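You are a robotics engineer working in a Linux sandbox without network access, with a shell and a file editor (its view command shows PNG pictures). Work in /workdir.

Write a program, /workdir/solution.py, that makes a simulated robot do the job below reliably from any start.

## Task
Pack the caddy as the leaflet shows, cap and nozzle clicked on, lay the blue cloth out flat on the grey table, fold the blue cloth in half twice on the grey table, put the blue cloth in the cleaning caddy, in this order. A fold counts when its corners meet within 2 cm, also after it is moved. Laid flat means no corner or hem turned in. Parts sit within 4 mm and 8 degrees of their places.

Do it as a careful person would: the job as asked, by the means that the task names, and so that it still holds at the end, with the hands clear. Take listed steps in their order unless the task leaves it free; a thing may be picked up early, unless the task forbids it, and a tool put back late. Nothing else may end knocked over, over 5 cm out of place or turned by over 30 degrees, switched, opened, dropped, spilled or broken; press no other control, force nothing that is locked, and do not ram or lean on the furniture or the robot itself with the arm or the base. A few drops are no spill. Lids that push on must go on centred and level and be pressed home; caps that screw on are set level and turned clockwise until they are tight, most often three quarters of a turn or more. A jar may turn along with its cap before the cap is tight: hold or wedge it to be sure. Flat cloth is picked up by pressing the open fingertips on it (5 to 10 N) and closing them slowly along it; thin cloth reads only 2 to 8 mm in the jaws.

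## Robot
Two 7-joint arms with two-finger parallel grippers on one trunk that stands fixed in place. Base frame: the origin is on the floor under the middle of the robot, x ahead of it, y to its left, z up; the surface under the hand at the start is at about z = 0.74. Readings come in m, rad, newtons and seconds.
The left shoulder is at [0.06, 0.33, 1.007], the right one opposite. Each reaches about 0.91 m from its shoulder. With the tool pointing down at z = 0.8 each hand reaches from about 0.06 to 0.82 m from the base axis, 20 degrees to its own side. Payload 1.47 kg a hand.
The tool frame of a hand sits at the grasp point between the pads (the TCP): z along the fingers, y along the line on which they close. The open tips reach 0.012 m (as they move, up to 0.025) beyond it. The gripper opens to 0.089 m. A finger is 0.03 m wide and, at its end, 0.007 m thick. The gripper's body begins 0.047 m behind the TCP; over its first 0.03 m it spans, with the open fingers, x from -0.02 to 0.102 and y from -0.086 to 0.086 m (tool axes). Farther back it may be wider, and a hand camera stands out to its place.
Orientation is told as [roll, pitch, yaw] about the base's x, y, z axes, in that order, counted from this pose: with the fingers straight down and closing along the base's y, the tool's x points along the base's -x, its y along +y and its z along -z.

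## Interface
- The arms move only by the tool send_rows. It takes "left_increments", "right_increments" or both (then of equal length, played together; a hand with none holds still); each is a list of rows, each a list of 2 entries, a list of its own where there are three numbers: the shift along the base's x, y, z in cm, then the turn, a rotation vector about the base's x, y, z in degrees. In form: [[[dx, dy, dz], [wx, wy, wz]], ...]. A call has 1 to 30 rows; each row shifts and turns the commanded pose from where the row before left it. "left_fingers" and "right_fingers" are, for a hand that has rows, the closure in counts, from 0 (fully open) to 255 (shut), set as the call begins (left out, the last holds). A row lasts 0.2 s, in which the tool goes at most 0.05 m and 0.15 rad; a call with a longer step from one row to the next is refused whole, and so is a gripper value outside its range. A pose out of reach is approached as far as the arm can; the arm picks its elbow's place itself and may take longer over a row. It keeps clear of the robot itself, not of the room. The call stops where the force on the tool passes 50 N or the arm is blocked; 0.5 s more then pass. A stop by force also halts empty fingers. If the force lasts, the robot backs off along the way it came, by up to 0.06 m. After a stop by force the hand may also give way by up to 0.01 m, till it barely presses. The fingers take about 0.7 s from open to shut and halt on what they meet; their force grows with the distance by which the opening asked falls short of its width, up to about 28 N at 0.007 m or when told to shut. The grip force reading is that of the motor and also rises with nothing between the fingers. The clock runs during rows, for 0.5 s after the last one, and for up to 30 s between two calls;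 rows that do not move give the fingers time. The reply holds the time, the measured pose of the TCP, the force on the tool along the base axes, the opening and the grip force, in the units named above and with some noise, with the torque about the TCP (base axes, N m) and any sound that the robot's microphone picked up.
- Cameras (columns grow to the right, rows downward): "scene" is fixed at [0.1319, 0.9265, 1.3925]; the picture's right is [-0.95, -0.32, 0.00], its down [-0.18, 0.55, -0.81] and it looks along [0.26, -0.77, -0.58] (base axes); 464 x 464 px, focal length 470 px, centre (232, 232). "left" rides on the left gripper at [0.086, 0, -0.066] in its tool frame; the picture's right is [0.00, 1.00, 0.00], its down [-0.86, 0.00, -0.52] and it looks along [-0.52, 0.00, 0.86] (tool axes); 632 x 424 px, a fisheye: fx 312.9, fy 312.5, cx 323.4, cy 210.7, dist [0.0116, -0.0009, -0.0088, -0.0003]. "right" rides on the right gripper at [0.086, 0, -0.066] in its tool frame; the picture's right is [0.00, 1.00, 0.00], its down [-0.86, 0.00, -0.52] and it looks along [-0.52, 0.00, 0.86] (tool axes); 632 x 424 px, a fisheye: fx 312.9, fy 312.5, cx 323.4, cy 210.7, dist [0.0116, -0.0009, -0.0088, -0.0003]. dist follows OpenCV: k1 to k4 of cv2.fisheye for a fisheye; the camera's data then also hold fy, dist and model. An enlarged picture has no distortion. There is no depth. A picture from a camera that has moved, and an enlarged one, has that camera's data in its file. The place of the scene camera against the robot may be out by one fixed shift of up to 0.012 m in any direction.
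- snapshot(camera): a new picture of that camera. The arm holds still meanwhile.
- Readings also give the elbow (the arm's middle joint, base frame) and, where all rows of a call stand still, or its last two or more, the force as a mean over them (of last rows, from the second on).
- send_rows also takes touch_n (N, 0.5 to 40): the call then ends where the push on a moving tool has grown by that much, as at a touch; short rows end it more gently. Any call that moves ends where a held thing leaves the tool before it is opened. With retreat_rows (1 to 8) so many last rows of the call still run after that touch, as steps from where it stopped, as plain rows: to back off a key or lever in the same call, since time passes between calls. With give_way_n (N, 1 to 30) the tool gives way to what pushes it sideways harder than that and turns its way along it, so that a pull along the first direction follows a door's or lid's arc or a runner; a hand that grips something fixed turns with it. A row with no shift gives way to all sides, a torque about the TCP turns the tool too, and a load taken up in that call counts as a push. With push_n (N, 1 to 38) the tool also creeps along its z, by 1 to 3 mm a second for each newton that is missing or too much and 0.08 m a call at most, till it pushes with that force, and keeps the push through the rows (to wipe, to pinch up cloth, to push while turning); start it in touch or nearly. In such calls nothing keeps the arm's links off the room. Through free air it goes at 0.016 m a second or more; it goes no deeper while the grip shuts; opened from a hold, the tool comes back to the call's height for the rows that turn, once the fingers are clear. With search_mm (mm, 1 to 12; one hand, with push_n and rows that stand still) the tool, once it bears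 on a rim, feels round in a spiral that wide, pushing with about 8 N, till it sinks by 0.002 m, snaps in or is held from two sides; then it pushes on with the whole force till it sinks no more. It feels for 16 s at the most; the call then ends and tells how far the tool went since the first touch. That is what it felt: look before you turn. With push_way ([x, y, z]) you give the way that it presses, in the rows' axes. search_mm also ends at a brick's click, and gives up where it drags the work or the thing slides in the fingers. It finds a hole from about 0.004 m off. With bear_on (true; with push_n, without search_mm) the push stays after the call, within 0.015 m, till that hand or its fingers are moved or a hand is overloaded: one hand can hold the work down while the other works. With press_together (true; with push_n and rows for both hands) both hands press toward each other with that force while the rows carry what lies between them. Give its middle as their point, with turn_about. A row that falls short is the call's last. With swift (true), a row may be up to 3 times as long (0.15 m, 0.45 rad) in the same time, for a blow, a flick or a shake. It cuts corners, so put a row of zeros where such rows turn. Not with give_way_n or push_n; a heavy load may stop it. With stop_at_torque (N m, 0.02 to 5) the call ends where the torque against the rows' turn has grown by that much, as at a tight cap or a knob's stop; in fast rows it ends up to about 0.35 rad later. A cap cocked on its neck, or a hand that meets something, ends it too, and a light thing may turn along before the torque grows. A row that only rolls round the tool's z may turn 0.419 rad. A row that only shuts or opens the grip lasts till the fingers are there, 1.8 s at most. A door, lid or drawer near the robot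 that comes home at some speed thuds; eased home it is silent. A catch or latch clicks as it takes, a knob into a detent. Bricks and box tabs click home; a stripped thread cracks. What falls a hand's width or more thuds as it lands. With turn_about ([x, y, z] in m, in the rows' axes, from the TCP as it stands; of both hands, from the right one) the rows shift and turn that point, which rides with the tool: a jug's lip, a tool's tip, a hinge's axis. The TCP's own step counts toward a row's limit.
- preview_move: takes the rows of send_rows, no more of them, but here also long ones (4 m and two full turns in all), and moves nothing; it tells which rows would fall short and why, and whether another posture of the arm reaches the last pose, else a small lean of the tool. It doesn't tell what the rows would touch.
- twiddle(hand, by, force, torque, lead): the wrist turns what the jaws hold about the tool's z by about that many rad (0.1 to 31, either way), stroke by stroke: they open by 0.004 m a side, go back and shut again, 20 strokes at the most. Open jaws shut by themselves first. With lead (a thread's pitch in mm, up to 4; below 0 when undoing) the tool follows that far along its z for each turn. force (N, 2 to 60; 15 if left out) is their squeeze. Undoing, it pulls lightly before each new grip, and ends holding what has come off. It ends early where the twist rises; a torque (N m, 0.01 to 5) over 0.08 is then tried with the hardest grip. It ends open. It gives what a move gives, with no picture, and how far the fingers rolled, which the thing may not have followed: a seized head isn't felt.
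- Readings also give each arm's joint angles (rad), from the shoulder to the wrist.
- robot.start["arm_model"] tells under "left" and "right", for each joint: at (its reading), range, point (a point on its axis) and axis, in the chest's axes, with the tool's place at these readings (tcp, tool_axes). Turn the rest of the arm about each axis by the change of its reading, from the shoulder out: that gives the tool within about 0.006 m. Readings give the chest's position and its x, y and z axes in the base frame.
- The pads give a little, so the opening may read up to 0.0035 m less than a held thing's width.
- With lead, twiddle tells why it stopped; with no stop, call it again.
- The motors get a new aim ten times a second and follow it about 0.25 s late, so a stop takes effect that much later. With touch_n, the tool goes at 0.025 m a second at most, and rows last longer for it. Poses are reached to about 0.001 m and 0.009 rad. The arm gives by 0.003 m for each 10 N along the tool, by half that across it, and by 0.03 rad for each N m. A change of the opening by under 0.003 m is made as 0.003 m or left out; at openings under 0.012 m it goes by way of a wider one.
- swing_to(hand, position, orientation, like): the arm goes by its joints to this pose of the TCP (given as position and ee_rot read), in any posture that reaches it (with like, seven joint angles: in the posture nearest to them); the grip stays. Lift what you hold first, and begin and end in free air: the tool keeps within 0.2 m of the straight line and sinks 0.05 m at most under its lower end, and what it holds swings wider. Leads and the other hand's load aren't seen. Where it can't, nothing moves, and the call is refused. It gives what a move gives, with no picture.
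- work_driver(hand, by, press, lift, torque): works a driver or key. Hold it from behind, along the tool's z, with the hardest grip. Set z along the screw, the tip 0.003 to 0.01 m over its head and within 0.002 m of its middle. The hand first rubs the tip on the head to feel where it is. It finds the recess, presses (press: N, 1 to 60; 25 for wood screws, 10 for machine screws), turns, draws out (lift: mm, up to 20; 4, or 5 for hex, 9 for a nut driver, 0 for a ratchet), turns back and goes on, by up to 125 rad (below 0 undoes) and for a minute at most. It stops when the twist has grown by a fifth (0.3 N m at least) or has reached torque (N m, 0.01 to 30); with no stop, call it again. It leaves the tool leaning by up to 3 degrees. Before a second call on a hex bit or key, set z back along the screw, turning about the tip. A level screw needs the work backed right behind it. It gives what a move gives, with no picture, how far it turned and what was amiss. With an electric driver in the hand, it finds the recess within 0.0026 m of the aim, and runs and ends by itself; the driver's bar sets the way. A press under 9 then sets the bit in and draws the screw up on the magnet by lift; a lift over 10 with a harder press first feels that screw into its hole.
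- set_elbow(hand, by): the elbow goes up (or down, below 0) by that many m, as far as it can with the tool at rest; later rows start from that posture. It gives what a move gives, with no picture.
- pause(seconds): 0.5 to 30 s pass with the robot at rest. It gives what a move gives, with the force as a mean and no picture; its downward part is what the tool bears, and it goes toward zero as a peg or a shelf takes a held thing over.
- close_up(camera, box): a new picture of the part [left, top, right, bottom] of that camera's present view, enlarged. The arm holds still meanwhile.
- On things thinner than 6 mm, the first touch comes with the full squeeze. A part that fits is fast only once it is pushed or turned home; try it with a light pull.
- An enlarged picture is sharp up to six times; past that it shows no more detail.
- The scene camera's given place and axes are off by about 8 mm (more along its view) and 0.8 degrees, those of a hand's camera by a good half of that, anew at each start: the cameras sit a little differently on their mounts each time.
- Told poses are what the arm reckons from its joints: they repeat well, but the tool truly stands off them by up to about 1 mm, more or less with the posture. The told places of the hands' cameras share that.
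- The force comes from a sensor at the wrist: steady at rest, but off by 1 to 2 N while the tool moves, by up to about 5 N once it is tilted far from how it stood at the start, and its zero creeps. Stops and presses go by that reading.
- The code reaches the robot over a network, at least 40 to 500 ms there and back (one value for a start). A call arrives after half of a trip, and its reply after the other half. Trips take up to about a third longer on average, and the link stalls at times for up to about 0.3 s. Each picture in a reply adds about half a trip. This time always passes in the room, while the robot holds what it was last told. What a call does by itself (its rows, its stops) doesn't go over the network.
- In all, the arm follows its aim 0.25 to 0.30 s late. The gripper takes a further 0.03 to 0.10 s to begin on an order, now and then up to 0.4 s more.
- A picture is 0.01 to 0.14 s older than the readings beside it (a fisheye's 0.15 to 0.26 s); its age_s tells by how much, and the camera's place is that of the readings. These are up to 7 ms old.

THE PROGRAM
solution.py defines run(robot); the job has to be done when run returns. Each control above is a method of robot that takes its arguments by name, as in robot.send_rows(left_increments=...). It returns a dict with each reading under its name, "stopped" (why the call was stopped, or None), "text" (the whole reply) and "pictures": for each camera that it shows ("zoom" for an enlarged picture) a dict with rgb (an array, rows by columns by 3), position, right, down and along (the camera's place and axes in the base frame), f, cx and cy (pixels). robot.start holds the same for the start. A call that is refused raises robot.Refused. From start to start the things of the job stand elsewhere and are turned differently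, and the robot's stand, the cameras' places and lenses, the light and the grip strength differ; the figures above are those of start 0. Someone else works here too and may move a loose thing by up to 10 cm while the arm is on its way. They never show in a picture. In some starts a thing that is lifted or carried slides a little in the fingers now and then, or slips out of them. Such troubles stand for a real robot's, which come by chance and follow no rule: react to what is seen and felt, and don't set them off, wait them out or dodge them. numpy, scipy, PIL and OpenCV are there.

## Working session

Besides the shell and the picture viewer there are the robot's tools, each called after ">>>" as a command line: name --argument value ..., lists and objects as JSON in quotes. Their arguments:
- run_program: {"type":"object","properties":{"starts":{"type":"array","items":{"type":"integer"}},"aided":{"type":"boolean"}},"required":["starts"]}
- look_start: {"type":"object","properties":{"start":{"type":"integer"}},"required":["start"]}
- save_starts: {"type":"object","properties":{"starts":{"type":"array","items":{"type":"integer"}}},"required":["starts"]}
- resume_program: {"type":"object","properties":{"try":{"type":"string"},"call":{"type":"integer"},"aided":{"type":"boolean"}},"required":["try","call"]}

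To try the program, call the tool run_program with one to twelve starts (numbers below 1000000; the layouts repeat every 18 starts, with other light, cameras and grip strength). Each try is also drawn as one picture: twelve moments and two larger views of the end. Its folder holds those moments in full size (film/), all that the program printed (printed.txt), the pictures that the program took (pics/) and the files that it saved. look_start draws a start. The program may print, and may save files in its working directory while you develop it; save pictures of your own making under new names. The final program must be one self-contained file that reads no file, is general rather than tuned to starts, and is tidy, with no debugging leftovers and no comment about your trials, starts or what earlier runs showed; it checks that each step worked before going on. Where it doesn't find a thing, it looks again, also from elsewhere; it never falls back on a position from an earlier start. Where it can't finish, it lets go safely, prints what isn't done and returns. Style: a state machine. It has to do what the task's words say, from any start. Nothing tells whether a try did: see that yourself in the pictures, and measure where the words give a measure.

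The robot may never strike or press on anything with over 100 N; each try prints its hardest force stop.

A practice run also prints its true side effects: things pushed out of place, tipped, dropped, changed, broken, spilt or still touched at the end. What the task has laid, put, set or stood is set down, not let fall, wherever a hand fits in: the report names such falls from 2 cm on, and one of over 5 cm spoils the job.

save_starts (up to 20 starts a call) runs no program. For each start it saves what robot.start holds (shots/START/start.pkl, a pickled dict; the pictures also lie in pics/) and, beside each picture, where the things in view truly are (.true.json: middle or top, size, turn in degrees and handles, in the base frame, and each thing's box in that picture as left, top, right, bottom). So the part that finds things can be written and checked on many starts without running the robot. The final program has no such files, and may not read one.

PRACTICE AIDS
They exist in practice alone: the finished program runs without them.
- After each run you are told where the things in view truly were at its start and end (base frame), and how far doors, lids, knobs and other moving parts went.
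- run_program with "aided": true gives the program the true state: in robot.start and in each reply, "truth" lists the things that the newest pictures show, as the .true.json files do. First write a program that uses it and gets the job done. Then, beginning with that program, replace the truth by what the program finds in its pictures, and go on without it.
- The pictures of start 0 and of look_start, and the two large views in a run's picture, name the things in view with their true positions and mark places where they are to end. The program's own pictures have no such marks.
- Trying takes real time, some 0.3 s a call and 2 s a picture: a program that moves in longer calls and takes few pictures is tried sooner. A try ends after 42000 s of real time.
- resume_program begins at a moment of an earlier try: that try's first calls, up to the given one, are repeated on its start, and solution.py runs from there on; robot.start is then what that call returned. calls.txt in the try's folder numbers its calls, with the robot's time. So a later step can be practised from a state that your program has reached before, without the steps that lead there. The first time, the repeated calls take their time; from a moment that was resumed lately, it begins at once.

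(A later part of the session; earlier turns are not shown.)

>>> run_program --starts '[202,203,204,205,206,207,208,209,210,211,212,213]'

```text
start 202: the program ran to its end; ended at 674 s after 268 calls; force stops 0; side effects: none; picture: runs/069_start202/film.png
truly, at the start (base frame, m): cleaning caddy middle [0.435, -0.289, 0.755], turned 151.0 degrees; screen spray middle [0.458, 0.396, 0.811], turned -94.0 degrees; keyboard brush middle [0.396, 0.401, 0.802], turned -94.0 degrees; air blower middle [0.52, 0.287, 0.766], turned 3.0 degrees; spray cap middle [0.224, 0.464, 0.754], turned -156.0 degrees; blower nozzle middle [0.409, 0.352, 0.746], turned -78.0 degrees; blue cloth middle [0.41, 0.029, 0.763], its own corners [[0.447, 0.132, 0.741], [0.374, 0.061, 0.741], [0.345, -0.113, 0.741], [0.52, 0.069, 0.742]], 26% lying open; grey table top [0.595, 0.015, 0.74], turned 90.0 degrees; cleaning caddy top [0.452, -0.257, 0.745], turned 151.0 degrees; parts board middle [0.396, 0.401, 0.753], turned -94.0 degrees; caddy leaflet middle [0.852, 0.034, 0.873], turned -94.0 degrees
truly, at the end (base frame, m): cleaning caddy middle [0.435, -0.289, 0.755], turned 151.0 degrees; screen spray middle [0.453, -0.434, 0.798], turned -170.0 degrees; keyboard brush middle [0.379, -0.393, 0.802], turned -138.0 degrees; air blower middle [0.303, -0.352, 0.792], turned 39.0 degrees; spray cap middle [0.453, -0.434, 0.843], turned -145.0 degrees; blower nozzle middle [0.303, -0.353, 0.854], turned 107.0 degrees; blue cloth middle [0.465, -0.252, 0.749], its own corners [[0.581, -0.225, 0.747], [0.581, -0.229, 0.757], [0.578, -0.227, 0.761], [0.578, -0.221, 0.746]], 27% lying open; grey table top [0.595, 0.015, 0.74], turned 90.0 degrees; cleaning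 caddy top [0.452, -0.257, 0.745], turned 151.0 degrees; parts board middle [0.4, 0.422, 0.753], turned -96.0 degrees; blue plug middle [0.482, -0.779, 0.746], turned 0.0 degrees; blue plug middle [0.534, -0.787, 0.746], turned 0.0 degrees
truly, parts that move: cardboard file first side low ear turns from 90 (shut) to 0 (open) degrees: 0 at the start, 0 to 0 on the way, 0 at the end; cardboard file low outer wall turns from 90 (shut) to 0 (open) degrees: 0 at the start, 0 to 0 on the way, 0 at the end; cardboard file second side low ear turns from 90 (shut) to 0 (open) degrees: 0 at the start, 0 to 0 on the way, 0 at the end; cardboard file low wall top turns from 90 (shut) to 0 (open) degrees: -0 at the start, -0 to -0 on the way, -0 at the end

start 203: the program ran to its end; ended at 433 s after 195 calls; force stops 0; side effects: none; picture: runs/069_start203/film.png
truly, at the start (base frame, m): cleaning caddy middle [0.417, -0.348, 0.755], turned 25.0 degrees; screen spray middle [0.561, 0.254, 0.758], turned -175.0 degrees; keyboard brush middle [0.393, 0.349, 0.802], turned -86.0 degrees; air blower middle [0.533, 0.464, 0.766], turned -2.0 degrees; spray cap middle [0.336, 0.379, 0.773], turned 66.0 degrees; blower nozzle middle [0.205, 0.307, 0.746], turned -29.0 degrees; blue cloth middle [0.45, 0.09, 0.759], its own corners [[0.491, 0.197, 0.741], [0.421, 0.1, 0.741], [0.368, -0.042, 0.741], [0.555, 0.11, 0.742]], 26% lying open; grey table top [0.595, 0.015, 0.74], turned 90.0 degrees; cleaning caddy top [0.432, -0.381, 0.745], turned 25.0 degrees; parts board middle [0.393, 0.349, 0.753], turned -86.0 degrees
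truly, at the end (base frame, m): cleaning caddy middle [0.417, -0.348, 0.755], turned 25.0 degrees; screen spray middle [0.29, -0.276, 0.798], turned 107.0 degrees; keyboard brush middle [0.369, -0.24, 0.802], turned -112.0 degrees; air blower middle [0.446, -0.205, 0.792], turned 118.0 degrees; spray cap middle [0.29, -0.276, 0.843], turned 51.0 degrees; blower nozzle middle [0.446, -0.205, 0.853], turned -165.0 degrees; blue cloth middle [0.439, -0.386, 0.749], its own corners [[0.552, -0.425, 0.748], [0.553, -0.421, 0.753], [0.55, -0.415, 0.764], [0.55, -0.423, 0.746]], 27% lying open; grey table top [0.595, 0.015, 0.74], turned 90.0 degrees; cleaning caddy top [0.432, -0.381, 0.745], turned 25.0 degrees; blue plug middle [0.482, -0.779, 0.746], turned 0.0 degrees; blue plug middle [0.534, -0.787, 0.746], turned 0.0 degrees; parts board middle [0.393, 0.349, 0.753], turned -86.0 degrees

start 204: the program ran to its end; ended at 614 s after 274 calls; force stops 0; side effects: none; picture: runs/069_start204/film.png
truly, at the start (base frame, m): cleaning caddy middle [0.459, -0.435, 0.755], turned -161.0 degrees; screen spray middle [0.577, 0.344, 0.811], turned 51.0 degrees; keyboard brush middle [0.483, 0.288, 0.802], turned -76.0 degrees; air blower middle [0.633, 0.223, 0.766], turned -168.0 degrees; spray cap middle [0.352, 0.328, 0.754], turned -169.0 degrees; blower nozzle middle [0.532, 0.311, 0.764], turned 124.0 degrees; blue cloth middle [0.413, -0.066, 0.761], its own corners [[0.434, 0.034, 0.741], [0.351, -0.059, 0.741], [0.374, -0.185, 0.741], [0.496, -0.016, 0.741]], 25% lying open; grey table top [0.595, -0.085, 0.74], turned 90.0 degrees; cleaning caddy top [0.447, -0.401, 0.745], turned -161.0 degrees; parts board middle [0.483,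 0.288, 0.753], turned -76.0 degrees
truly, at the end (base frame, m): cleaning caddy middle [0.461, -0.429, 0.755], turned -162.0 degrees; screen spray middle [0.579, -0.514, 0.798], turned -38.0 degrees; keyboard brush middle [0.498, -0.54, 0.802], turned -123.0 degrees; air blower middle [0.418, -0.567, 0.792], turned 28.0 degrees; spray cap middle [0.579, -0.514, 0.843], turned 53.0 degrees; blower nozzle middle [0.418, -0.567, 0.853], turned -59.0 degrees; blue cloth middle [0.436, -0.388, 0.749], its own corners [[0.331, -0.347, 0.76], [0.331, -0.336, 0.746], [0.328, -0.33, 0.747], [0.33, -0.344, 0.76]], 26% lying open; grey table top [0.595, -0.085, 0.74], turned 90.0 degrees; cleaning caddy top [0.449, -0.395, 0.745], turned -162.0 degrees; blue plug middle [0.482, -0.879, 0.746], turned 0.0 degrees
truly, parts that move: cardboard file low outer wall turns from 90 (shut) to 0 (open) degrees: 0 at the start, 0 to 0 on the way, 0 at the end; cardboard file low wall top turns from 90 (shut) to 0 (open) degrees: -0 at the start, -0 to -0 on the way, -0 at the end; cardboard file first side turns from 90 (shut) to 0 (open) degrees: -0 at the start, -0 to -0 on the way, -0 at the end; cardboard file second side turns from 90 (shut) to 0 (open) degrees: -0 at the start, -0 to -0 on the way, -0 at the end; cardboard file second side low ear turns from 90 (shut) to 0 (open) degrees: 0 at the start, 0 to 0 on the way, 0 at the end; cardboard file low inner wall turns from 90 (shut) to 0 (open) degrees: -0 at the start, -0 to -0 on the way, -0 at the end

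start 205: the program ran to its end; ended at 509 s after 202 calls; force stops 0; side effects: none; picture: runs/069_start205/film.png
truly, at the start (base frame, m): cleaning caddy middle [0.426, -0.499, 0.755], turned 35.0 degrees; screen spray middle [0.435, 0.359, 0.811], turned 170.0 degrees; keyboard brush middle [0.53, 0.314, 0.802], turned -101.0 degrees; air blower middle [0.678, 0.253, 0.805], turned 65.0 degrees; spray cap middle [0.376, 0.33, 0.773], turned -13.0 degrees; blower nozzle middle [0.601, 0.265, 0.764], turned 72.0 degrees; blue cloth middle [0.484, -0.026, 0.759], its own corners [[0.514, 0.082, 0.741], [0.456, -0.024, 0.741], [0.409, -0.156, 0.741], [0.592, 0.017, 0.744]], 27% lying open; grey table top [0.595, -0.085, 0.74], turned 90.0 degrees; cleaning caddy top [0.447, -0.529, 0.745], turned 35.0 degrees; parts board middle [0.53, 0.314, 0.753], turned -101.0 degrees
truly, at the end (base frame, m): cleaning caddy middle [0.425, -0.496, 0.755], turned 35.0 degrees; screen spray middle [0.287, -0.448, 0.798], turned 156.0 degrees; keyboard brush middle [0.358, -0.399, 0.802], turned 112.0 degrees; air blower middle [0.428, -0.35, 0.792], turned 65.0 degrees; spray cap middle [0.287, -0.448, 0.843], turned -74.0 degrees; blower nozzle middle [0.428, -0.35, 0.853], turned 74.0 degrees; blue cloth middle [0.452, -0.529, 0.749], its own corners [[0.57, -0.55, 0.748], [0.568, -0.54, 0.757], [0.568, -0.534, 0.758], [0.566, -0.552, 0.746]], 27% lying open; grey table top [0.595, -0.085, 0.74], turned 90.0 degrees; cleaning caddy top [0.446, -0.526, 0.745], turned 35.0 degrees; blue plug middle [0.482, -0.879, 0.746], turned 0.0 degrees
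truly, parts that move: cardboard file low outer wall turns from 90 (shut) to 0 (open) degrees: 0 at the start, 0 to 0 on the way, 0 at the end; cardboard file low wall top turns from 90 (shut) to 0 (open) degrees: -0 at the start, -0 to -0 on the way, -0 at the end; cardboard file low inner wall turns from 90 (shut) to 0 (open) degrees: -0 at the start, -0 to -0 on the way, -0 at the end

start 206: the program ran to its end; ended at 662 s after 266 calls; force stops 0; side effects: none; picture: runs/069_start206/film.png
truly, at the start (base frame, m): cleaning caddy middle [0.445, -0.357, 0.755], turned -143.0 degrees; screen spray middle [0.314, 0.271, 0.811], turned -145.0 degrees; keyboard brush middle [0.392, 0.246, 0.802], turned -106.0 degrees; air blower middle [0.61, 0.161, 0.766], turned 86.0 degrees; spray cap middle [0.421, 0.339, 0.755], turned -103.0 degrees; blower nozzle middle [0.265, 0.3, 0.764], turned 166.0 degrees; blue cloth middle [0.444, -0.012, 0.759], its own corners [[0.477, 0.078, 0.741], [0.372, 0.005, 0.741], [0.369, -0.109, 0.741], [0.568, 0.027, 0.746]], 28% lying open; grey table top [0.595, -0.085, 0.74], turned 90.0 degrees; cleaning caddy top [0.423, -0.328, 0.745], turned -143.0 degrees; parts board middle [0.392, 0.246, 0.753], turned -106.0 degrees
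truly, at the end (base frame, m): cleaning caddy middle [0.445, -0.354, 0.755], turned -144.0 degrees; screen spray middle [0.584, -0.399, 0.798], turned 143.0 degrees; keyboard brush middle [0.515, -0.448, 0.802], turned -166.0 degrees; air blower middle [0.447, -0.5, 0.792], turned 1.0 degrees; spray cap middle [0.584, -0.399, 0.843], turned 167.0 degrees; blower nozzle middle [0.447, -0.5, 0.853], turned -152.0 degrees; blue cloth middle [0.413, -0.327, 0.749], its own corners [[0.297, -0.303, 0.749], [0.294, -0.315, 0.754], [0.296, -0.319, 0.755], [0.3, -0.305, 0.746]], 27% lying open; grey table top [0.595, -0.085, 0.74], turned 90.0 degrees; cleaning caddy top [0.424, -0.325, 0.745], turned -144.0 degrees; blue plug middle [0.482, -0.879, 0.746], turned 0.0 degrees

start 207: the program ran to its end; ended at 450 s after 193 calls; force stops 0; side effects: none; picture: runs/069_start207/film.png
truly, at the start (base frame, m): cleaning caddy middle [0.485, -0.422, 0.755], turned 75.0 degrees; screen spray middle [0.331, 0.294, 0.811], turned 116.0 degrees; keyboard brush middle [0.457, 0.334, 0.802], turned -73.0 degrees; air blower middle [0.541, 0.243, 0.766], turned 60.0 degrees; spray cap middle [0.413, 0.25, 0.754], turned -163.0 degrees; blower nozzle middle [0.553, 0.427, 0.754], turned 178.0 degrees; blue cloth middle [0.418, 0.067, 0.762], its own corners [[0.452, 0.169, 0.741], [0.358, 0.083, 0.741], [0.358, -0.044, 0.741], [0.514, 0.126, 0.742]], 25% lying open; grey table top [0.595, -0.035, 0.74], turned 90.0 degrees; cleaning caddy top [0.52, -0.432, 0.745], turned 75.0 degrees; parts board middle [0.457, 0.334, 0.753], turned -73.0 degrees
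truly, at the end (base frame, m): cleaning caddy middle [0.486, -0.421, 0.755], turned 75.0 degrees; screen spray middle [0.352, -0.474, 0.798], turned 26.0 degrees; keyboard brush middle [0.372, -0.391, 0.802], turned -88.0 degrees; air blower middle [0.394, -0.31, 0.792], turned 58.0 degrees; spray cap middle [0.352, -0.474, 0.843], turned -79.0 degrees; blower nozzle middle [0.394, -0.31, 0.853], turned 121.0 degrees; blue cloth middle [0.537, -0.424, 0.749], its own corners [[0.639, -0.361, 0.747], [0.639, -0.373, 0.751], [0.638, -0.369, 0.758], [0.638, -0.359, 0.746]], 27% lying open; grey table top [0.595, -0.035, 0.74], turned 90.0 degrees; cleaning caddy top [0.521, -0.431, 0.745], turned 75.0 degrees; blue plug middle [0.482, -0.829, 0.746], turned 0.0 degrees; blue plug middle [0.534, -0.837, 0.746], turned 0.0 degrees

start 208: the program ran to its end; ended at 559 s after 276 calls; force stops 0; side effects: none; picture: runs/069_start208/film.png
truly, at the start (base frame, m): cleaning caddy middle [0.448, -0.497, 0.755], turned 4.0 degrees; screen spray middle [0.3, 0.389, 0.758], turned -108.0 degrees; keyboard brush middle [0.518, 0.302, 0.802], turned -108.0 degrees; air blower middle [0.626, 0.145, 0.766], turned 155.0 degrees; spray cap middle [0.469, 0.416, 0.755], turned 111.0 degrees; blower nozzle middle [0.536, 0.235, 0.746], turned 39.0 degrees; blue cloth middle [0.441, 0.042, 0.761], its own corners [[0.474, 0.15, 0.741], [0.4, 0.071, 0.741], [0.377, -0.086, 0.741], [0.559, 0.046, 0.745]], 24% lying open; grey table top [0.595, -0.085, 0.74], turned 90.0 degrees; cleaning caddy top [0.45, -0.533, 0.745], turned 4.0 degrees; parts board middle [0.518, 0.302, 0.753], turned -108.0 degrees
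truly, at the end (base frame, m): cleaning caddy middle [0.449, -0.497, 0.755], turned 4.0 degrees; screen spray middle [0.357, -0.385, 0.798], turned 68.0 degrees; keyboard brush middle [0.442, -0.38, 0.802], turned -153.0 degrees; air blower middle [0.526, -0.373, 0.792], turned 118.0 degrees; spray cap middle [0.357, -0.385, 0.843], turned 12.0 degrees; blower nozzle middle [0.526, -0.373, 0.853], turned -99.0 degrees; blue cloth middle [0.463, -0.542, 0.748], its own corners [[0.553, -0.621, 0.751], [0.553, -0.619, 0.753], [0.553, -0.615, 0.757], [0.551, -0.621, 0.746]], 26% lying open; grey table top [0.595, -0.085, 0.74], turned 90.0 degrees; cleaning caddy top [0.451, -0.533, 0.745], turned 4.0 degrees; blue plug middle [0.482, -0.879, 0.746], turned 0.0 degrees
truly, parts that move: cardboard file first side low ear turns from 90 (shut) to 0 (open) degrees: 0 at the start, 0 to 0 on the way, 0 at the end; cardboard file low outer wall turns from 90 (shut) to 0 (open) degrees: 0 at the start, 0 to 0 on the way, 0 at the end; cardboard file low inner wall turns from 90 (shut) to 0 (open) degrees: -0 at the start, -0 to -0 on the way, -0 at the end; cardboard file second side low ear turns from 90 (shut) to 0 (open) degrees: 0 at the start, 0 to 0 on the way, 0 at the end

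start 209: the program ran to its end; ended at 921 s after 422 calls; force stops 0; side effects: none; picture: runs/069_start209/film.png
truly, at the start (base frame, m): cleaning caddy middle [0.45, -0.466, 0.755], turned -26.0 degrees; screen spray middle [0.576, 0.209, 0.758], turned 9.0 degrees; keyboard brush middle [0.425, 0.297, 0.802], turned -81.0 degrees; air blower middle [0.523, 0.431, 0.766], turned 2.0 degrees; spray cap middle [0.256, 0.221, 0.754], turned -57.0 degrees; blower nozzle middle [0.334, 0.277, 0.764], turned 93.0 degrees; blue cloth middle [0.369, -0.01, 0.761], its own corners [[0.395, 0.085, 0.741], [0.307, 0.003, 0.741], [0.332, -0.136, 0.741], [0.456, 0.043, 0.741]], 25% lying open; grey table top [0.595, -0.085, 0.74], turned 90.0 degrees; cleaning caddy top [0.434, -0.498, 0.745], turned -26.0 degrees; parts board middle [0.425, 0.297, 0.753], turned -81.0 degrees
truly, at the end (base frame, m): cleaning caddy middle [0.45, -0.466, 0.755], turned -26.0 degrees; screen spray middle [0.426, -0.321, 0.798], turned 45.0 degrees; keyboard brush middle [0.502, -0.36, 0.802], turned -115.0 degrees; air blower middle [0.578, -0.398, 0.792], turned -54.0 degrees; spray cap middle [0.426, -0.321, 0.843], turned 20.0 degrees; blower nozzle middle [0.578, -0.398, 0.853], turned -169.0 degrees; blue cloth middle [0.284, 0.061, 0.744], its own corners [[0.188, -0.012, 0.742], [0.186, -0.008, 0.75], [0.187, -0.005, 0.756], [0.196, -0.007, 0.741]], 26% lying open; grey table top [0.595, -0.085, 0.74], turned 90.0 degrees; cleaning caddy top [0.434, -0.498, 0.745], turned -26.0 degrees; blue plug middle [0.482, -0.879, 0.746], turned 0.0 degrees
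truly, parts that move: cardboard file first side turns from 90 (shut) to 0 (open) degrees: -0 at the start, -0 to -0 on the way, -0 at the end; cardboard file second side turns from 90 (shut) to 0 (open) degrees: -0 at the start, -0 to -0 on the way, -0 at the end; cardboard file first side low ear turns from 90 (shut) to 0 (open) degrees: 0 at the start, 0 to 0 on the way, 0 at the end; cardboard file second side low ear turns from 90 (shut) to 0 (open) degrees: 0 at the start, 0 to 0 on the way, 0 at the end; cardboard file low inner wall turns from 90 (shut) to 0 (open) degrees: -0 at the start, -0 to -0 on the way, -0 at the end; cardboard file low wall top turns from 90 (shut) to 0 (open) degrees: -0 at the start, -0 to -0 on the way, -0 at the end; cardboard file low outer wall turns from 90 (shut) to 0 (open) degrees: 0 at the start, 0 to 0 on the way, 0 at the end
Stopped: could not pick up the folded cloth. Not done: put the cloth in the caddy.

start 210: the program ran to its end; ended at 147 s after 59 calls; force stops 0; side effects: none; picture: runs/069_start210/film.png
truly, at the start (base frame, m): cleaning caddy middle [0.446, -0.427, 0.755], turned 46.0 degrees; screen spray middle [0.567, 0.428, 0.759], turned 169.0 degrees; keyboard brush middle [0.512, 0.303, 0.802], turned -100.0 degrees; air blower middle [0.731, 0.195, 0.766], turned 20.0 degrees; spray cap middle [0.648, 0.318, 0.773], turned -69.0 degrees; blower nozzle middle [0.424, 0.266, 0.746], turned -140.0 degrees; blue cloth middle [0.493, -0.031, 0.763], its own corners [[0.51, 0.071, 0.741], [0.452, -0.034, 0.741], [0.469, -0.177, 0.741], [0.566, 0.043, 0.747]], 26% lying open; grey table top [0.595, -0.085, 0.74], turned 90.0 degrees; cleaning caddy top [0.472, -0.452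, 0.745], turned 46.0 degrees; parts board middle [0.512, 0.303, 0.753], turned -100.0 degrees
truly, at the end (base frame, m): cleaning caddy middle [0.447, -0.427, 0.755], turned 46.0 degrees; screen spray middle [0.303, -0.407, 0.798], turned -40.0 degrees; keyboard brush middle [0.553, -0.017, 0.752], turned 174.0 degrees; air blower middle [0.731, 0.195, 0.766], turned 20.0 degrees; spray cap middle [0.648, 0.318, 0.773], turned -69.0 degrees; blower nozzle middle [0.424, 0.266, 0.746], turned -140.0 degrees; blue cloth middle [0.496, -0.032, 0.761], its own corners [[0.514, 0.07, 0.741], [0.452, -0.034, 0.741], [0.468, -0.18, 0.741], [0.568, 0.048, 0.746]], 27% lying open; grey table top [0.595, -0.085, 0.74], turned 90.0 degrees; cleaning caddy top [0.473, -0.451, 0.745], turned 46.0 degrees; blue plug middle [0.482, -0.879, 0.746], turned 0.0 degrees
truly, parts that move: cardboard file low inner wall turns from 90 (shut) to 0 (open) degrees: -0 at the start, -0 to -0 on the way, -0 at the end
Stopped: could not get at the brush. Not done: pack the caddy; lay the cloth out flat; fold the cloth once; fold the cloth twice; put the cloth in the caddy.

start 211: the program ran to its end; ended at 482 s after 216 calls; force stops 0; side effects: none; picture: runs/069_start211/film.png
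truly, at the start (base frame, m): cleaning caddy middle [0.453, -0.346, 0.755], turned 119.0 degrees; screen spray middle [0.36, 0.147, 0.759], turned 4.0 degrees; keyboard brush middle [0.382, 0.275, 0.802], turned -84.0 degrees; air blower middle [0.533, 0.298, 0.805], turned -96.0 degrees; spray cap middle [0.454, 0.306, 0.773], turned -95.0 degrees; blower nozzle middle [0.348, 0.271, 0.764], turned 99.0 degrees; blue cloth middle [0.392, -0.056, 0.763], its own corners [[0.403, 0.055, 0.741], [0.338, -0.037, 0.741], [0.352, -0.171, 0.741], [0.481, 0.006, 0.741]], 23% lying open; grey table top [0.595, -0.085, 0.74], turned 90.0 degrees; cleaning caddy top [0.484, -0.329, 0.745], turned 119.0 degrees; parts board middle [0.382, 0.275, 0.753], turned -84.0 degrees
truly, at the end (base frame, m): cleaning caddy middle [0.453, -0.347, 0.755], turned 119.0 degrees; screen spray middle [0.391, -0.479, 0.798], turned 175.0 degrees; keyboard brush middle [0.35, -0.404, 0.802], turned -55.0 degrees; air blower middle [0.309, -0.33, 0.792], turned -142.0 degrees; spray cap middle [0.391, -0.479, 0.843], turned -146.0 degrees; blower nozzle middle [0.309, -0.33, 0.853], turned 29.0 degrees; blue cloth middle [0.498, -0.339, 0.748], its own corners [[0.612, -0.371, 0.751], [0.613, -0.368, 0.755], [0.609, -0.367, 0.761], [0.612, -0.368, 0.746]], 27% lying open; grey table top [0.595, -0.085, 0.74], turned 90.0 degrees; cleaning caddy top [0.485, -0.329, 0.745], turned 119.0 degrees; blue plug middle [0.482, -0.879, 0.746], turned 0.0 degrees

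start 212: the program ran to its end; ended at 584 s after 263 calls; force stops 0; side effects: none; picture: runs/069_start212/film.png
truly, at the start (base frame, m): cleaning caddy middle [0.457, -0.304, 0.755], turned 121.0 degrees; screen spray middle [0.438, 0.257, 0.758], turned 174.0 degrees; keyboard brush middle [0.421, 0.372, 0.802], turned -98.0 degrees; air blower middle [0.562, 0.317, 0.805], turned -147.0 degrees; spray cap middle [0.478, 0.438, 0.754], turned 126.0 degrees; blower nozzle middle [0.553, 0.422, 0.746], turned 152.0 degrees; blue cloth middle [0.391, 0.142, 0.757], its own corners [[0.431, 0.231, 0.741], [0.338, 0.173, 0.741], [0.301, 0.052, 0.741], [0.519, 0.174, 0.744]], 29% lying open; grey table top [0.595, 0.015, 0.74], turned 90.0 degrees; cleaning caddy top [0.488, -0.285, 0.745], turned 121.0 degrees; parts board middle [0.421, 0.372, 0.753], turned -98.0 degrees
truly, at the end (base frame, m): cleaning caddy middle [0.457, -0.304, 0.755], turned 121.0 degrees; screen spray middle [0.399, -0.438, 0.798], turned 159.0 degrees; keyboard brush middle [0.356, -0.365, 0.802], turned -145.0 degrees; air blower middle [0.313, -0.291, 0.792], turned 152.0 degrees; spray cap middle [0.399, -0.438, 0.843], turned 129.0 degrees; blower nozzle middle [0.313, -0.291, 0.853], turned -90.0 degrees; blue cloth middle [0.492, -0.288, 0.749], its own corners [[0.612, -0.326, 0.747], [0.595, -0.344, 0.755], [0.593, -0.337, 0.758], [0.607, -0.315, 0.746]], 28% lying open; grey table top [0.595, 0.015, 0.74], turned 90.0 degrees; cleaning caddy top [0.488, -0.286, 0.745], turned 121.0 degrees; blue plug middle [0.482, -0.779, 0.746], turned 0.0 degrees; parts board middle [0.42, 0.35, 0.753], turned -96.0 degrees
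truly, parts that move: cardboard file first side turns from 90 (shut) to 0 (open) degrees: -0 at the start, -0 to -0 on the way, -0 at the end; cardboard file second side turns from 90 (shut) to 0 (open) degrees: -0 at the start, -0 to -0 on the way, -0 at the end; cardboard file low outer wall turns from 90 (shut) to 0 (open) degrees: 0 at the start, 0 to 0 on the way, 0 at the end; cardboard file low wall top turns from 90 (shut) to 0 (open) degrees: -0 at the start, -0 to -0 on the way, -0 at the end; cardboard file low inner wall turns from 90 (shut) to 0 (open) degrees: -0 at the start, -0 to -0 on the way, -0 at the end; cardboard file second side low ear turns from 90 (shut) to 0 (open) degrees: 0 at the start, 0 to 0 on the way, 0 at the end

start 213: the program ran to its end; ended at 519 s after 218 calls; force stops 0; side effects: none; picture: runs/069_start213/film.png
truly, at the start (base frame, m): cleaning caddy middle [0.44, -0.427, 0.755], turned -82.0 degrees; screen spray middle [0.369, 0.281, 0.811], turned -76.0 degrees; keyboard brush middle [0.488, 0.251, 0.802], turned -96.0 degrees; air blower middle [0.643, 0.229, 0.805], turned 50.0 degrees; spray cap middle [0.438, 0.325, 0.754], turned 174.0 degrees; blower nozzle middle [0.42, 0.223, 0.764], turned -133.0 degrees; blue cloth middle [0.462, 0.008, 0.76], its own corners [[0.506, 0.095, 0.741], [0.416, 0.042, 0.741], [0.382, -0.106, 0.741], [0.585, 0.013, 0.744]], 27% lying open; grey table top [0.595, -0.085, 0.74], turned 90.0 degrees; cleaning caddy top [0.404, -0.432, 0.745], turned -82.0 degrees; parts board middle [0.488, 0.251, 0.753], turned -96.0 degrees
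truly, at the end (base frame, m): cleaning caddy middle [0.438, -0.426, 0.755], turned -81.0 degrees; screen spray middle [0.543, -0.324, 0.798], turned -136.0 degrees; keyboard brush middle [0.555, -0.408, 0.802], turned -140.0 degrees; air blower middle [0.568, -0.493, 0.792], turned 52.0 degrees; spray cap middle [0.543, -0.324, 0.843], turned 74.0 degrees; blower nozzle middle [0.568, -0.493, 0.853], turned -104.0 degrees; blue cloth middle [0.385, -0.434, 0.749], its own corners [[0.302, -0.348, 0.748], [0.294, -0.356, 0.753], [0.291, -0.364, 0.754], [0.305, -0.354, 0.746]], 27% lying open; grey table top [0.595, -0.085, 0.74], turned 90.0 degrees; cleaning caddy top [0.403, -0.432, 0.745], turned -81.0 degrees; blue plug middle [0.482, -0.879, 0.746], turned 0.0 degrees
```

```bash
cd /workdir
ls runs/069_start209/pics | wc -l; tail -70 runs/069_start209/calls.txt | cut -c1-150
```

```text
196
352 759.3 s send_rows
353 759.5 s close_up
354 764.4 s send_rows
355 765.8 s send_rows
356 767.2 s send_rows
357 768.7 s send_rows
358 770.1 s send_rows
359 771.9 s send_rows
360 774.0 s send_rows
361 774.2 s close_up
362 776.3 s send_rows
363 779.2 s send_rows
364 781.9 s send_rows
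365 788.7 s send_rows
366 791.0 s send_rows
367 791.2 s close_up
368 791.6 s snapshot
369 799.1 s send_rows
370 801.6 s send_rows
371 801.8 s close_up
372 804.5 s send_rows
373 807.0 s send_rows
374 807.2 s close_up
375 812.1 s send_rows
376 813.5 s send_rows
377 815.0 s send_rows
378 816.5 s send_rows
379 817.9 s send_rows
380 819.6 s send_rows
381 821.8 s send_rows
382 822.0 s close_up
383 824.0 s send_rows
384 826.9 s send_rows
385 829.5 s send_rows
386 836.2 s send_rows
387 838.6 s send_rows
388 838.8 s close_up
389 839.1 s snapshot
390 846.6 s send_rows
391 849.2 s send_rows
392 849.4 s close_up
393 852.0 s send_rows
394 854.6 s send_rows
395 854.8 s close_up
396 856.2 s send_rows
397 856.5 s close_up
398 861.3 s send_rows
399 862.8 s send_rows
400 863.7 s send_rows
401 865.2 s send_rows
402 866.6 s send_rows
403 868.4 s send_rows
404 870.5 s send_rows
405 870.7 s close_up
406 872.7 s send_rows
407 875.6 s send_rows
408 878.3 s send_rows
409 885.1 s send_rows
410 887.5 s send_rows
411 887.7 s close_up
412 888.0 s snapshot
413 895.6 s send_rows
414 898.1 s send_rows
415 898.3 s close_up
416 901.0 s send_rows
417 903.3 s send_rows
418 903.5 s close_up
419 910.0 s send_rows
420 916.8 s send_rows
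421 921.1 s send_rows
```

View /workdir/runs/069_start210/film.png

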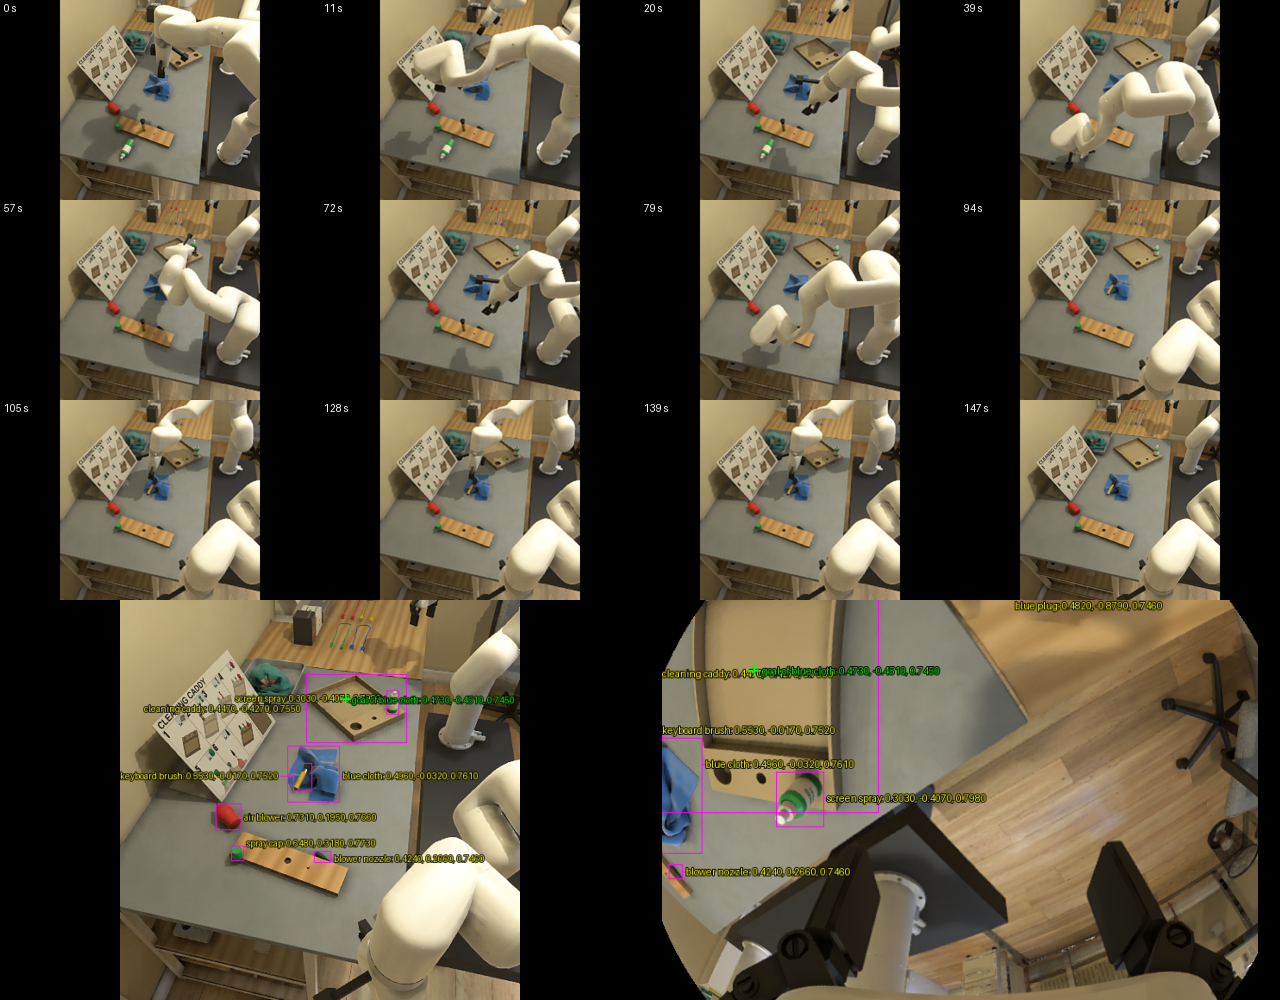

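```bash
cd /workdir && cat src/d_room.py src/e_plan.py
```

```text
# ---------------------------------------------------------------- what stands in the way

CELL = 0.0025
GRID = np.dstack([*np.meshgrid(np.arange(440) * CELL - 0.1, np.arange(760) * CELL - 1.0), np.full((760, 440), TABLE)])


def to_cells(points):
    return (np.asarray(points)[..., :2] - GRID[0, 0, :2]) / CELL


def look_up(image, points):
    cells = np.clip(np.rint(to_cells(points)), 0, np.array(image.shape[::-1]) - 1).astype(int)
    return image[cells[..., 1], cells[..., 0]]


def paint(image, points, value):
    cv2.fillConvexPoly(image, cv2.convexHull(np.int32(16 * to_cells(points).reshape(-1, 2))), float(value), shift=4)
    return image


def widened(image, margin):
    width = 2 * round(margin / CELL) + 1
    shape = cv2.MORPH_ELLIPSE if width < 20 else cv2.MORPH_RECT
    return cv2.dilate(image, cv2.getStructuringElement(shape, (width, width)) if width > 3 else np.ones((3, 3)))


class Room:
    """What stands on the table, as far as it has been seen, and how high it reaches."""

    def __init__(self, shoulders):
        self.slabs, self.parts, self.packed = {}, {}, set()
        self.cloth, self.cloth_top = np.zeros(GRID.shape[:2], bool), TABLE + 0.075
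        x, y = GRID[..., 0], GRID[..., 1]
        basket, desk = 0.1 * ((x > 0.69) & (y < -0.2)), 0.2 * ((x > 0.6) & (y < -0.7))
        robot = 0.33 * ((x < 0.03) & (np.abs(y) < 0.4))
        self.fixed = np.float32(TABLE + np.max([basket, desk, robot], axis=0))
        for shoulder in shoulders:
            paint(self.fixed, shoulder + 0.07 * SPOKES, 0.92)

    def lay(self, laid):
        """Notes a slab's new place; the packed parts go along with the caddy."""
        old = self.slabs.get(laid.slab)
        for part in self.packed if laid.slab is CADDY else ():
            placed = self.parts[part]
            shift = laid.place(old.own(placed.centre)) - placed.centre
            self.parts[part] = placed.moved(shift * [1, 1, 0], turn((laid.yaw - old.yaw) * UP))
        self.slabs[laid.slab] = laid

    def doubt(self, placed):
        """How much it counts against a sighting that it is far from where the part was last seen, or from the board."""
        known = self.parts.get(placed.part, self.slabs.get(BOARD))
        return 0.0 if known is None else 0.6 * min(np.linalg.norm((placed.centre - known.centre)[:2]), 0.4) ** 1.5

    def floors(self):
        """The height of the table and of the wooden things on it."""
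        image = np.full(GRID.shape[:2], TABLE, np.float32)
        for slab, laid in self.slabs.items():
            paint(image, laid.place(slab.outline), slab.top)
            for hollow in slab.pockets + [[x, y, 0] + radius * SPOKES for x, y, radius in slab.holes]:
                paint(image, laid.place(hollow), HOLE_FLOOR)
        return image

    def supports(self, point, radius):
        """The heights that a part near that point may rest at."""
        around = point + radius * np.linspace(0, 1, 7)[:, None, None] * SPOKES
        heights = {round(float(height), 3) for height in np.unique(look_up(self.floors(), around))}
        return sorted(heights | (set(np.arange(TABLE + 0.01, self.cloth_top, 0.02)) if self.on_cloth(point) else set()))

    def on_cloth(self, point):
        return look_up(self.cloth, point + 0.03 * SPOKES).mean() > 0.45

    def bears(self, placed, within):
        """Whether there is something at the right height under the part's weight."""
        foot = placed.centre[2] - placed.part.rise(placed.axis)
        weight = placed.at(placed.part.length * (0.35 if placed.part is NOZZLE else 0.5))
        if placed.part is BRUSH and placed.axis[2] > 0.9 and abs(foot - HOLE_FLOOR) > 0.003:
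            return False
        if placed.part is NOZZLE and abs(placed.tilt - PROPPED) < 0.05:
            return all(height in self.supports(placed.at(end), within)
                       for end, height in ((0, TABLE), (NOZZLE.length, BOARD_TOP)))
        return self.on_cloth(weight) or bool((np.abs(np.array(self.supports(weight, within)) - foot) < 0.003).any())

    def heights(self, but=(), leaflet_from=0.74, with_cloth=True):
        leaflet = TABLE + np.clip(1.4 * (GRID[..., 0] - leaflet_from), 0, 0.3) * (GRID[..., 1] < 0.27)
        inward = CELL * cv2.distanceTransform(np.uint8(self.cloth), cv2.DIST_L2, 5)
        cloth = np.minimum(TABLE + 0.004 * self.cloth + 1.5 * inward, self.cloth_top if with_cloth else TABLE)
        image = np.float32(np.max([self.floors(), self.fixed, leaflet, cloth], axis=0))
        for slab, laid in self.slabs.items():
            if slab.pegs:
                paint(image, min(laid.place(slab.pegs), key=lambda peg: peg[0]) + 0.004 * SPOKES, slab.top + 0.009)
        for rings in (placed.rings() for part, placed in self.parts.items() if part not in but):
            for pair in zip(rings, rings[1:]):
                image = np.maximum(image, paint(np.zeros_like(image), np.array(pair), np.max(pair, axis=(0, 1))[2]))
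        return image

    def hides(self, view, but=None):
        """Where the packed parts stand in a picture."""
        covers = [self.parts[part].cover(view) for part in self.packed if part is not but]
        width = 2 * round(0.002 / view.grain(view.on_level(view.size / 2, TABLE))) + 1
        return cv2.dilate(np.uint8(np.any(covers + [0 * view.fingers], axis=0)), np.ones((width, width))) > 0

    def see_cloth(self, view):
        level = GRID + 0.015 * UP
        shown = view.sample(view.fingers, level) < 0.5
        blue = np.uint8(view.sample(view.coloured("blue") & view.on_table, level) > 0.5)
        self.cloth[shown] = cv2.morphologyEx(blue, cv2.MORPH_OPEN, np.ones((3, 3)))[shown] > 0


def box_points(xs, ys, zs, spacing):
    return np.array(list(product(*(np.linspace(a, b, int(abs(b - a) / spacing) + 2) for a, b in (xs, ys, zs)))))


def hand_shape(narrow, wide):
    """Points on the fingers and on the rest of the hand, in the tool frame, over a range of openings."""
    tip, inner, outer = tip_length(narrow), narrow / 2, wide / 2
    fingers = box_points((-0.015, 0.015), (inner, outer + 0.0075), (tip - 0.04, tip), 0.009)
    rest = np.r_[box_points((-0.02, 0.02), (outer, outer + 0.042), (-0.075, tip - 0.046), 0.02),
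                 box_points((-0.02, 0.102), (0.0, 0.025), (-0.09, -0.047), 0.024),
                 box_points((-0.038, 0.038), (0.0, 0.05), (-0.15, -0.08), 0.026),
                 box_points((-0.042, 0.042), (0.0, 0.04), (-0.29, -0.17), 0.03)]
    return tuple(np.r_[points, points * [1, -1, 1]] for points in (fingers, rest))


class Obstacles:
    """Heights round the table, widened by several margins, and how far a hand keeps above them."""

    def __init__(self, heights):
        self.maps = {margin: widened(heights, margin) for margin in (0.0025, 0.008, 0.02, 0.045)}

    def above(self, points, margin):
        return (points[..., 2] - look_up(self.maps[margin], points)).min(-1)

    def clearance(self, p, R, points, margin):
        """For each pose, the least height over the obstacles of points that ride with the tool."""
        return self.above(p[:, None] + points @ R.transpose(0, 2, 1), margin)

    def arm_clearance(self, arm, q):
        """The least height over the obstacles of the forearm and of the wrist with its motors."""
        _, _, joints, axes = arm.forward(np.nan_to_num(q))
        wrist, across = joints[:, 5], 0.08 * axes[:, 5]
        ends = (joints[:, 3], wrist), (joints[:, 6] - 0.06 * axes[:, 6], wrist), (wrist - across, wrist + across)
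        return self.above(np.concatenate([np.linspace(*pair, 4, axis=1) for pair in ends], axis=1), 0.045) - 0.055


# ---------------------------------------------------------------- how to carry a part

STAND_OFF = 0.065
ENTRY = {SPRAY: 0.024, BRUSH: 0.024, BLOWER: 0.024, CAP: 0.024, NOZZLE: 0.01}
BASES = {CAP: (SPRAY, 0.083), NOZZLE: (BLOWER, 0.085)}


class Grip:
    """A way to hold a part: the angle of its top from the back of the hand towards the camera (degrees), the height
    on the part that lies between the pads, how far behind the tips and towards the camera that is (mm), and a cost."""

    def __init__(self, slant, height, depth, shift=0.0, cost=0.0):
        self.slant, self.cost = np.radians(slant), cost
        self.height, self.depth, self.shift = height / 1000, depth / 1000, shift / 1000

    def width(self, part):
        """The part's greatest width between the pads."""
        beyond = np.linspace(0, part.length, 50) - self.height
        behind = self.depth + beyond * np.cos(self.slant)
        between = (np.abs(self.shift + beyond * np.sin(self.slant)) < 0.015) & (behind > 0) & (behind < 0.038)
        return 2 * max(part.radius_at(self.height + by) for by in beyond[between])

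    def poses(self, placed):
        """Tool poses all round the part that hold it so, with the jaws closing nearly level."""
        axis = placed.axis
        first = unit(np.cross(axis, UP if abs(axis[2]) < 0.95 else heading(0)))
        turns = np.arange(24)[:, None] * np.pi / 12
        y = np.cos(turns) * first + np.sin(turns) * np.cross(axis, first)
        x = np.sin(self.slant) * axis + np.cos(self.slant) * np.cross(axis, y)
        R = np.dstack([x, y, np.cross(x, y)])
        R = R[(np.abs(y[:, 2]) < 0.3) & (R[:, 2, 2] < 0.2) & (x[:, 2] > -0.8)]
        return placed.at(self.height) - R @ [self.shift, 0, tip_length(self.width(placed.part)) - self.depth], R


GRIPS = {
    SPRAY: [Grip(0, 66, 11), Grip(40, 60, 15), Grip(70, 52, 11), Grip(90, 50, 15), Grip(-90, 50, 15)],
    BLOWER: [Grip(0, 50, 12), Grip(40, 50, 15), Grip(65, 50, 16), Grip(82.6, 50, 18), Grip(-82.6, 50, 18)],
    BRUSH: [Grip(38, 54, 12), Grip(50, 58, 14), Grip(65, 58, 14), Grip(72, 60, 4.5, cost=0.5), Grip(88, 60, 8.5),
            Grip(-88, 60, 8.5)],
    CAP: [Grip(0, 19, 11), Grip(35, 20, 7, cost=0.2), Grip(75, 19, 8.5), Grip(90, 17, 12), Grip(-90, 15, 12),
          Grip(160, 12, 9, -5), Grip(-110, 14, 7, -3), Grip(180, 13, 13), Grip(90, 28, 12, cost=0.4),
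          Grip(90, 2, 12, cost=0.4), Grip(-90, 28, 12, cost=0.4), Grip(-90, 2, 12, cost=0.4)],
    NOZZLE: [Grip(-45, 13, 4.6, -10.4), Grip(100, 12, 6.5), Grip(-100, 12, 6.5), Grip(0, 12, 8),
             Grip(100, 0, 8.5, cost=0.3), Grip(-100, 0, 8.5, cost=0.3), Grip(-60, 11, 5.9, -11.6, 0.2),
             Grip(100, 32, 3.2, cost=0.6), Grip(-100, 32, 3.2, cost=0.6), Grip(150, 9, 4.6, -10.4, 0.6)]}


@dataclass
class Hold:
    """A hand at a part: its pose, its joints, how wide it can open there, and what speaks against it."""
    p: np.ndarray
    R: np.ndarray
    q: np.ndarray
    opening: float
    cost: float


@dataclass
class Transfer:
    """One trip of a part: to its seat, or to a free spot where the other hand or another grip takes over."""
    hand: str
    grip: Grip
    pick: Hold
    place: Hold
    target: Placed
    final: bool
    cost: float


def seat_of(part, room):
    """Where the part belongs."""
    if part in BASES:
        base, height = room.parts[BASES[part][0]], BASES[part][1]
        return Placed(part, base.at(height + part.length / 2), base.axis)
    hole = room.slabs[CADDY].place([*HOLES[part][:2], 0])
    return Placed(part, at_height(hole, HOLE_FLOOR + part.length / 2), UP)


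def stand_off(p, R, rise=0.0):
    return p - STAND_OFF * R[..., 2] + rise * UP


class Planner:
    """Finds the cheapest chain of one or two trips that brings a part to its seat."""

    def __init__(self, body, room, part, failed=()):
        self.body, self.part, self.failed = body, part, failed
        self.heights = room.heights((part,), max(0.74, room.parts[part].centre[0] + 0.07))
        self.obstacles = Obstacles(self.heights)
        self.at_seat = Obstacles(room.heights(but=(part, BASES[part][0]))) if part in BASES else self.obstacles
        self.seat = seat_of(part, room)
        self.seats = {(hand, grip): self.holds(hand, grip, [self.seat], self.at_seat, ENTRY[part])[0]
                      for hand, grip in product(HANDS, GRIPS[part])}

    def holds(self, hand, grip, places, obstacles, rise=0.0):
        """For each place of the part, the ways in which that hand can hold it there."""
        poses = [grip.poses(placed) for placed in places]
        owner = np.repeat(np.arange(len(places)), [len(p) for p, _ in poses])
        p, R = (np.concatenate(column) for column in zip(*poses))
        arm, width, found = self.body.arms[hand], grip.width(self.part), [[] for _ in places]
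        (fingers, rest), (wide, wide_rest) = (hand_shape(width, width + extra) for extra in (0.009, 0.02))
        wrists, opposite = p - 0.25 * R[..., 2], self.body.arms[other(hand)].shoulder
        keep = ((np.linalg.norm(wrists - arm.shoulder, axis=1) < 0.73) & (np.hypot(*(wrists - opposite).T[:2]) > 0.25)
                & ((wrists[:, 0] > 0.17) | (np.abs(wrists[:, 1]) > 0.5)))
        p, R, owner = p[keep], R[keep], owner[keep]
        short = np.maximum(-obstacles.clearance(p, R, fingers, 0.0025), 0) / np.maximum(-R[:, 2, 2], 0.01)
        p = p - (short + 0.001 * (short > 0))[:, None] * R[..., 2]
        keep = (short < 0.55 * grip.depth - 0.001) & (obstacles.clearance(p, R, rest, 0.008) > 0.004)
        p, R, owner, short = p[keep], R[keep], owner[keep], short[keep]
        q, back = arm.postures(p, R), stand_off(p, R, rise)
        slack = np.minimum(arm.slack(q), arm.slack(arm.postures(back, R)))
        height = np.minimum(obstacles.arm_clearance(arm, q), obstacles.clearance(p, R, wide_rest, 0.02) + 0.01)
        roomy = (obstacles.clearance(p, R, wide, 0.008) > -0.0005) & (obstacles.clearance(p, R, wide_rest, 0.008) > 0)
        cost = (3 * np.clip(0.3 - slack, 0, 1) + 15 * np.clip(0.04 - height, 0, 0.04) + 0.5 * ~roomy
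                + 0.2 * np.arccos(np.clip(-R[:, 2, 2], -1, 1)) + 1.5 * np.abs(R[:, 2, 1])
                + 2.5 * np.clip(0.45 - q[:, 5], 0, 0.4) + 2 * short / grip.depth)
        for other_hand, place, turned in self.failed:
            alike = (np.linalg.norm(p - place, axis=1) < 0.03) & ((R * turned).sum((1, 2)) > 2.8)
            cost += 2.5 * alike * (other_hand == hand)
        for i in np.flatnonzero((slack > 0.03) & (obstacles.arm_clearance(arm, q) > 0)):
            found[owner[i]].append(Hold(p[i], R[i], q[i], width + (0.02 if roomy[i] else 0.009), cost[i]))
        return found

    def trip(self, hand, grip, picks, places, target, extra=0.0):
        now = self.body.joints(hand)
        trips = [Transfer(hand, grip, pick, place, target, target is self.seat, extra + grip.cost + pick.cost
                          + place.cost + 0.04 * (np.abs(pick.q - now).sum() + np.abs(pick.q - place.q).sum()))
                 for pick, place in product(picks, places)]
        return min(trips, key=lambda trip: trip.cost, default=None)

    def free_spots(self):
        """A few well spread places on the bare table between the arms, with a cost for being hemmed in."""
        x, y = GRID[..., 0], GRID[..., 1]
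        room = CELL * cv2.distanceTransform(np.uint8((self.heights < TABLE + 0.002) & (x > NEAR_EDGE)), cv2.DIST_L2, 5)
        merit = np.minimum(room, 0.1) - 0.15 * np.abs(y) - 0.2 * np.clip(x - 0.5, 0, 1)
        merit[(room < self.part.length / 2 + 0.015) | (x < NEAR_EDGE + 0.065) | (np.abs(y) > 0.3)] = -1
        spots = []
        while merit.max() > -1 and len(spots) < 10:
            cell = np.unravel_index(merit.argmax(), merit.shape)
            spots.append((GRID[cell], 6 * max(0.0, 0.09 - room[cell])))
            merit[np.linalg.norm(GRID - GRID[cell], axis=-1) < 0.06] = -1
        return spots

    def stopovers(self):
        """Ways to leave the part on the table, each with the cost of getting it from there to its seat."""
        tilts = [tilt for tilt in self.part.tilts if tilt < 3 and (tilt > 1 or self.part.radius > 0.013)]
        axes = [np.cos(tilt) * UP + np.sin(tilt) * heading(azimuth)
                for tilt in tilts for azimuth in (np.arange(12) * np.pi / 6 if tilt else (0.0,))]
        pairs = list(product(self.free_spots(), axes))
        places = [Placed(self.part, spot + self.part.rise(axis) * UP, axis) for (spot, _), axis in pairs]
        costs = np.full(len(places), np.inf)
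        for (hand, grip), seats in self.seats.items():
            for i, picks in enumerate(self.holds(hand, grip, places, self.obstacles) if seats and places else ()):
                best = [min(holds, key=lambda hold: hold.cost) for holds in (picks, seats) if holds]
                if picks:
                    onward = grip.cost + best[0].cost + best[1].cost + 0.04 * np.abs(best[0].q - best[1].q).sum()
                    costs[i] = min(costs[i], 0.6 + onward + pairs[i][0][1])
        return [(placed, cost) for placed, cost in zip(places, costs) if cost < np.inf]

    def plan(self, placed, patience):
        """The next trip for the part; the less patience is left, the more a stopover counts against it."""
        picks = {key: self.holds(*key, [placed], self.obstacles)[0] for key in self.seats}
        trips = [self.trip(*key, picks[key], self.seats[key], self.seat) for key in self.seats]
        if min((trip.cost for trip in trips if trip), default=np.inf) > 1.0:
            stopovers = self.stopovers()
            for key in (key for key in self.seats if picks[key] and stopovers):
                holds = self.holds(*key, [target for target, _ in stopovers], self.obstacles)
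                trips += [self.trip(*key, picks[key], places, target, cost + 2.0 * (1 - patience))
                          for places, (target, cost) in zip(holds, stopovers)]
        return min((trip for trip in trips if trip), key=lambda trip: trip.cost, default=None)

    def onward(self, trip, to_seat):
        """A new end for a trip whose part is in the hand already."""
        ends = [(self.seat, 0.0 if to_seat else 9.0, self.seats[trip.hand, trip.grip])]
        stopovers = self.stopovers()
        if stopovers:
            holds = self.holds(trip.hand, trip.grip, [target for target, _ in stopovers], self.obstacles)
            ends += [(*stopover, places) for stopover, places in zip(stopovers, holds)]
        here = replace(trip.pick, q=self.body.joints(trip.hand))
        trips = [self.trip(trip.hand, trip.grip, [here], places, target, cost) for target, cost, places in ends]
        return min((trip for trip in trips if trip), key=lambda trip: trip.cost, default=None)
```

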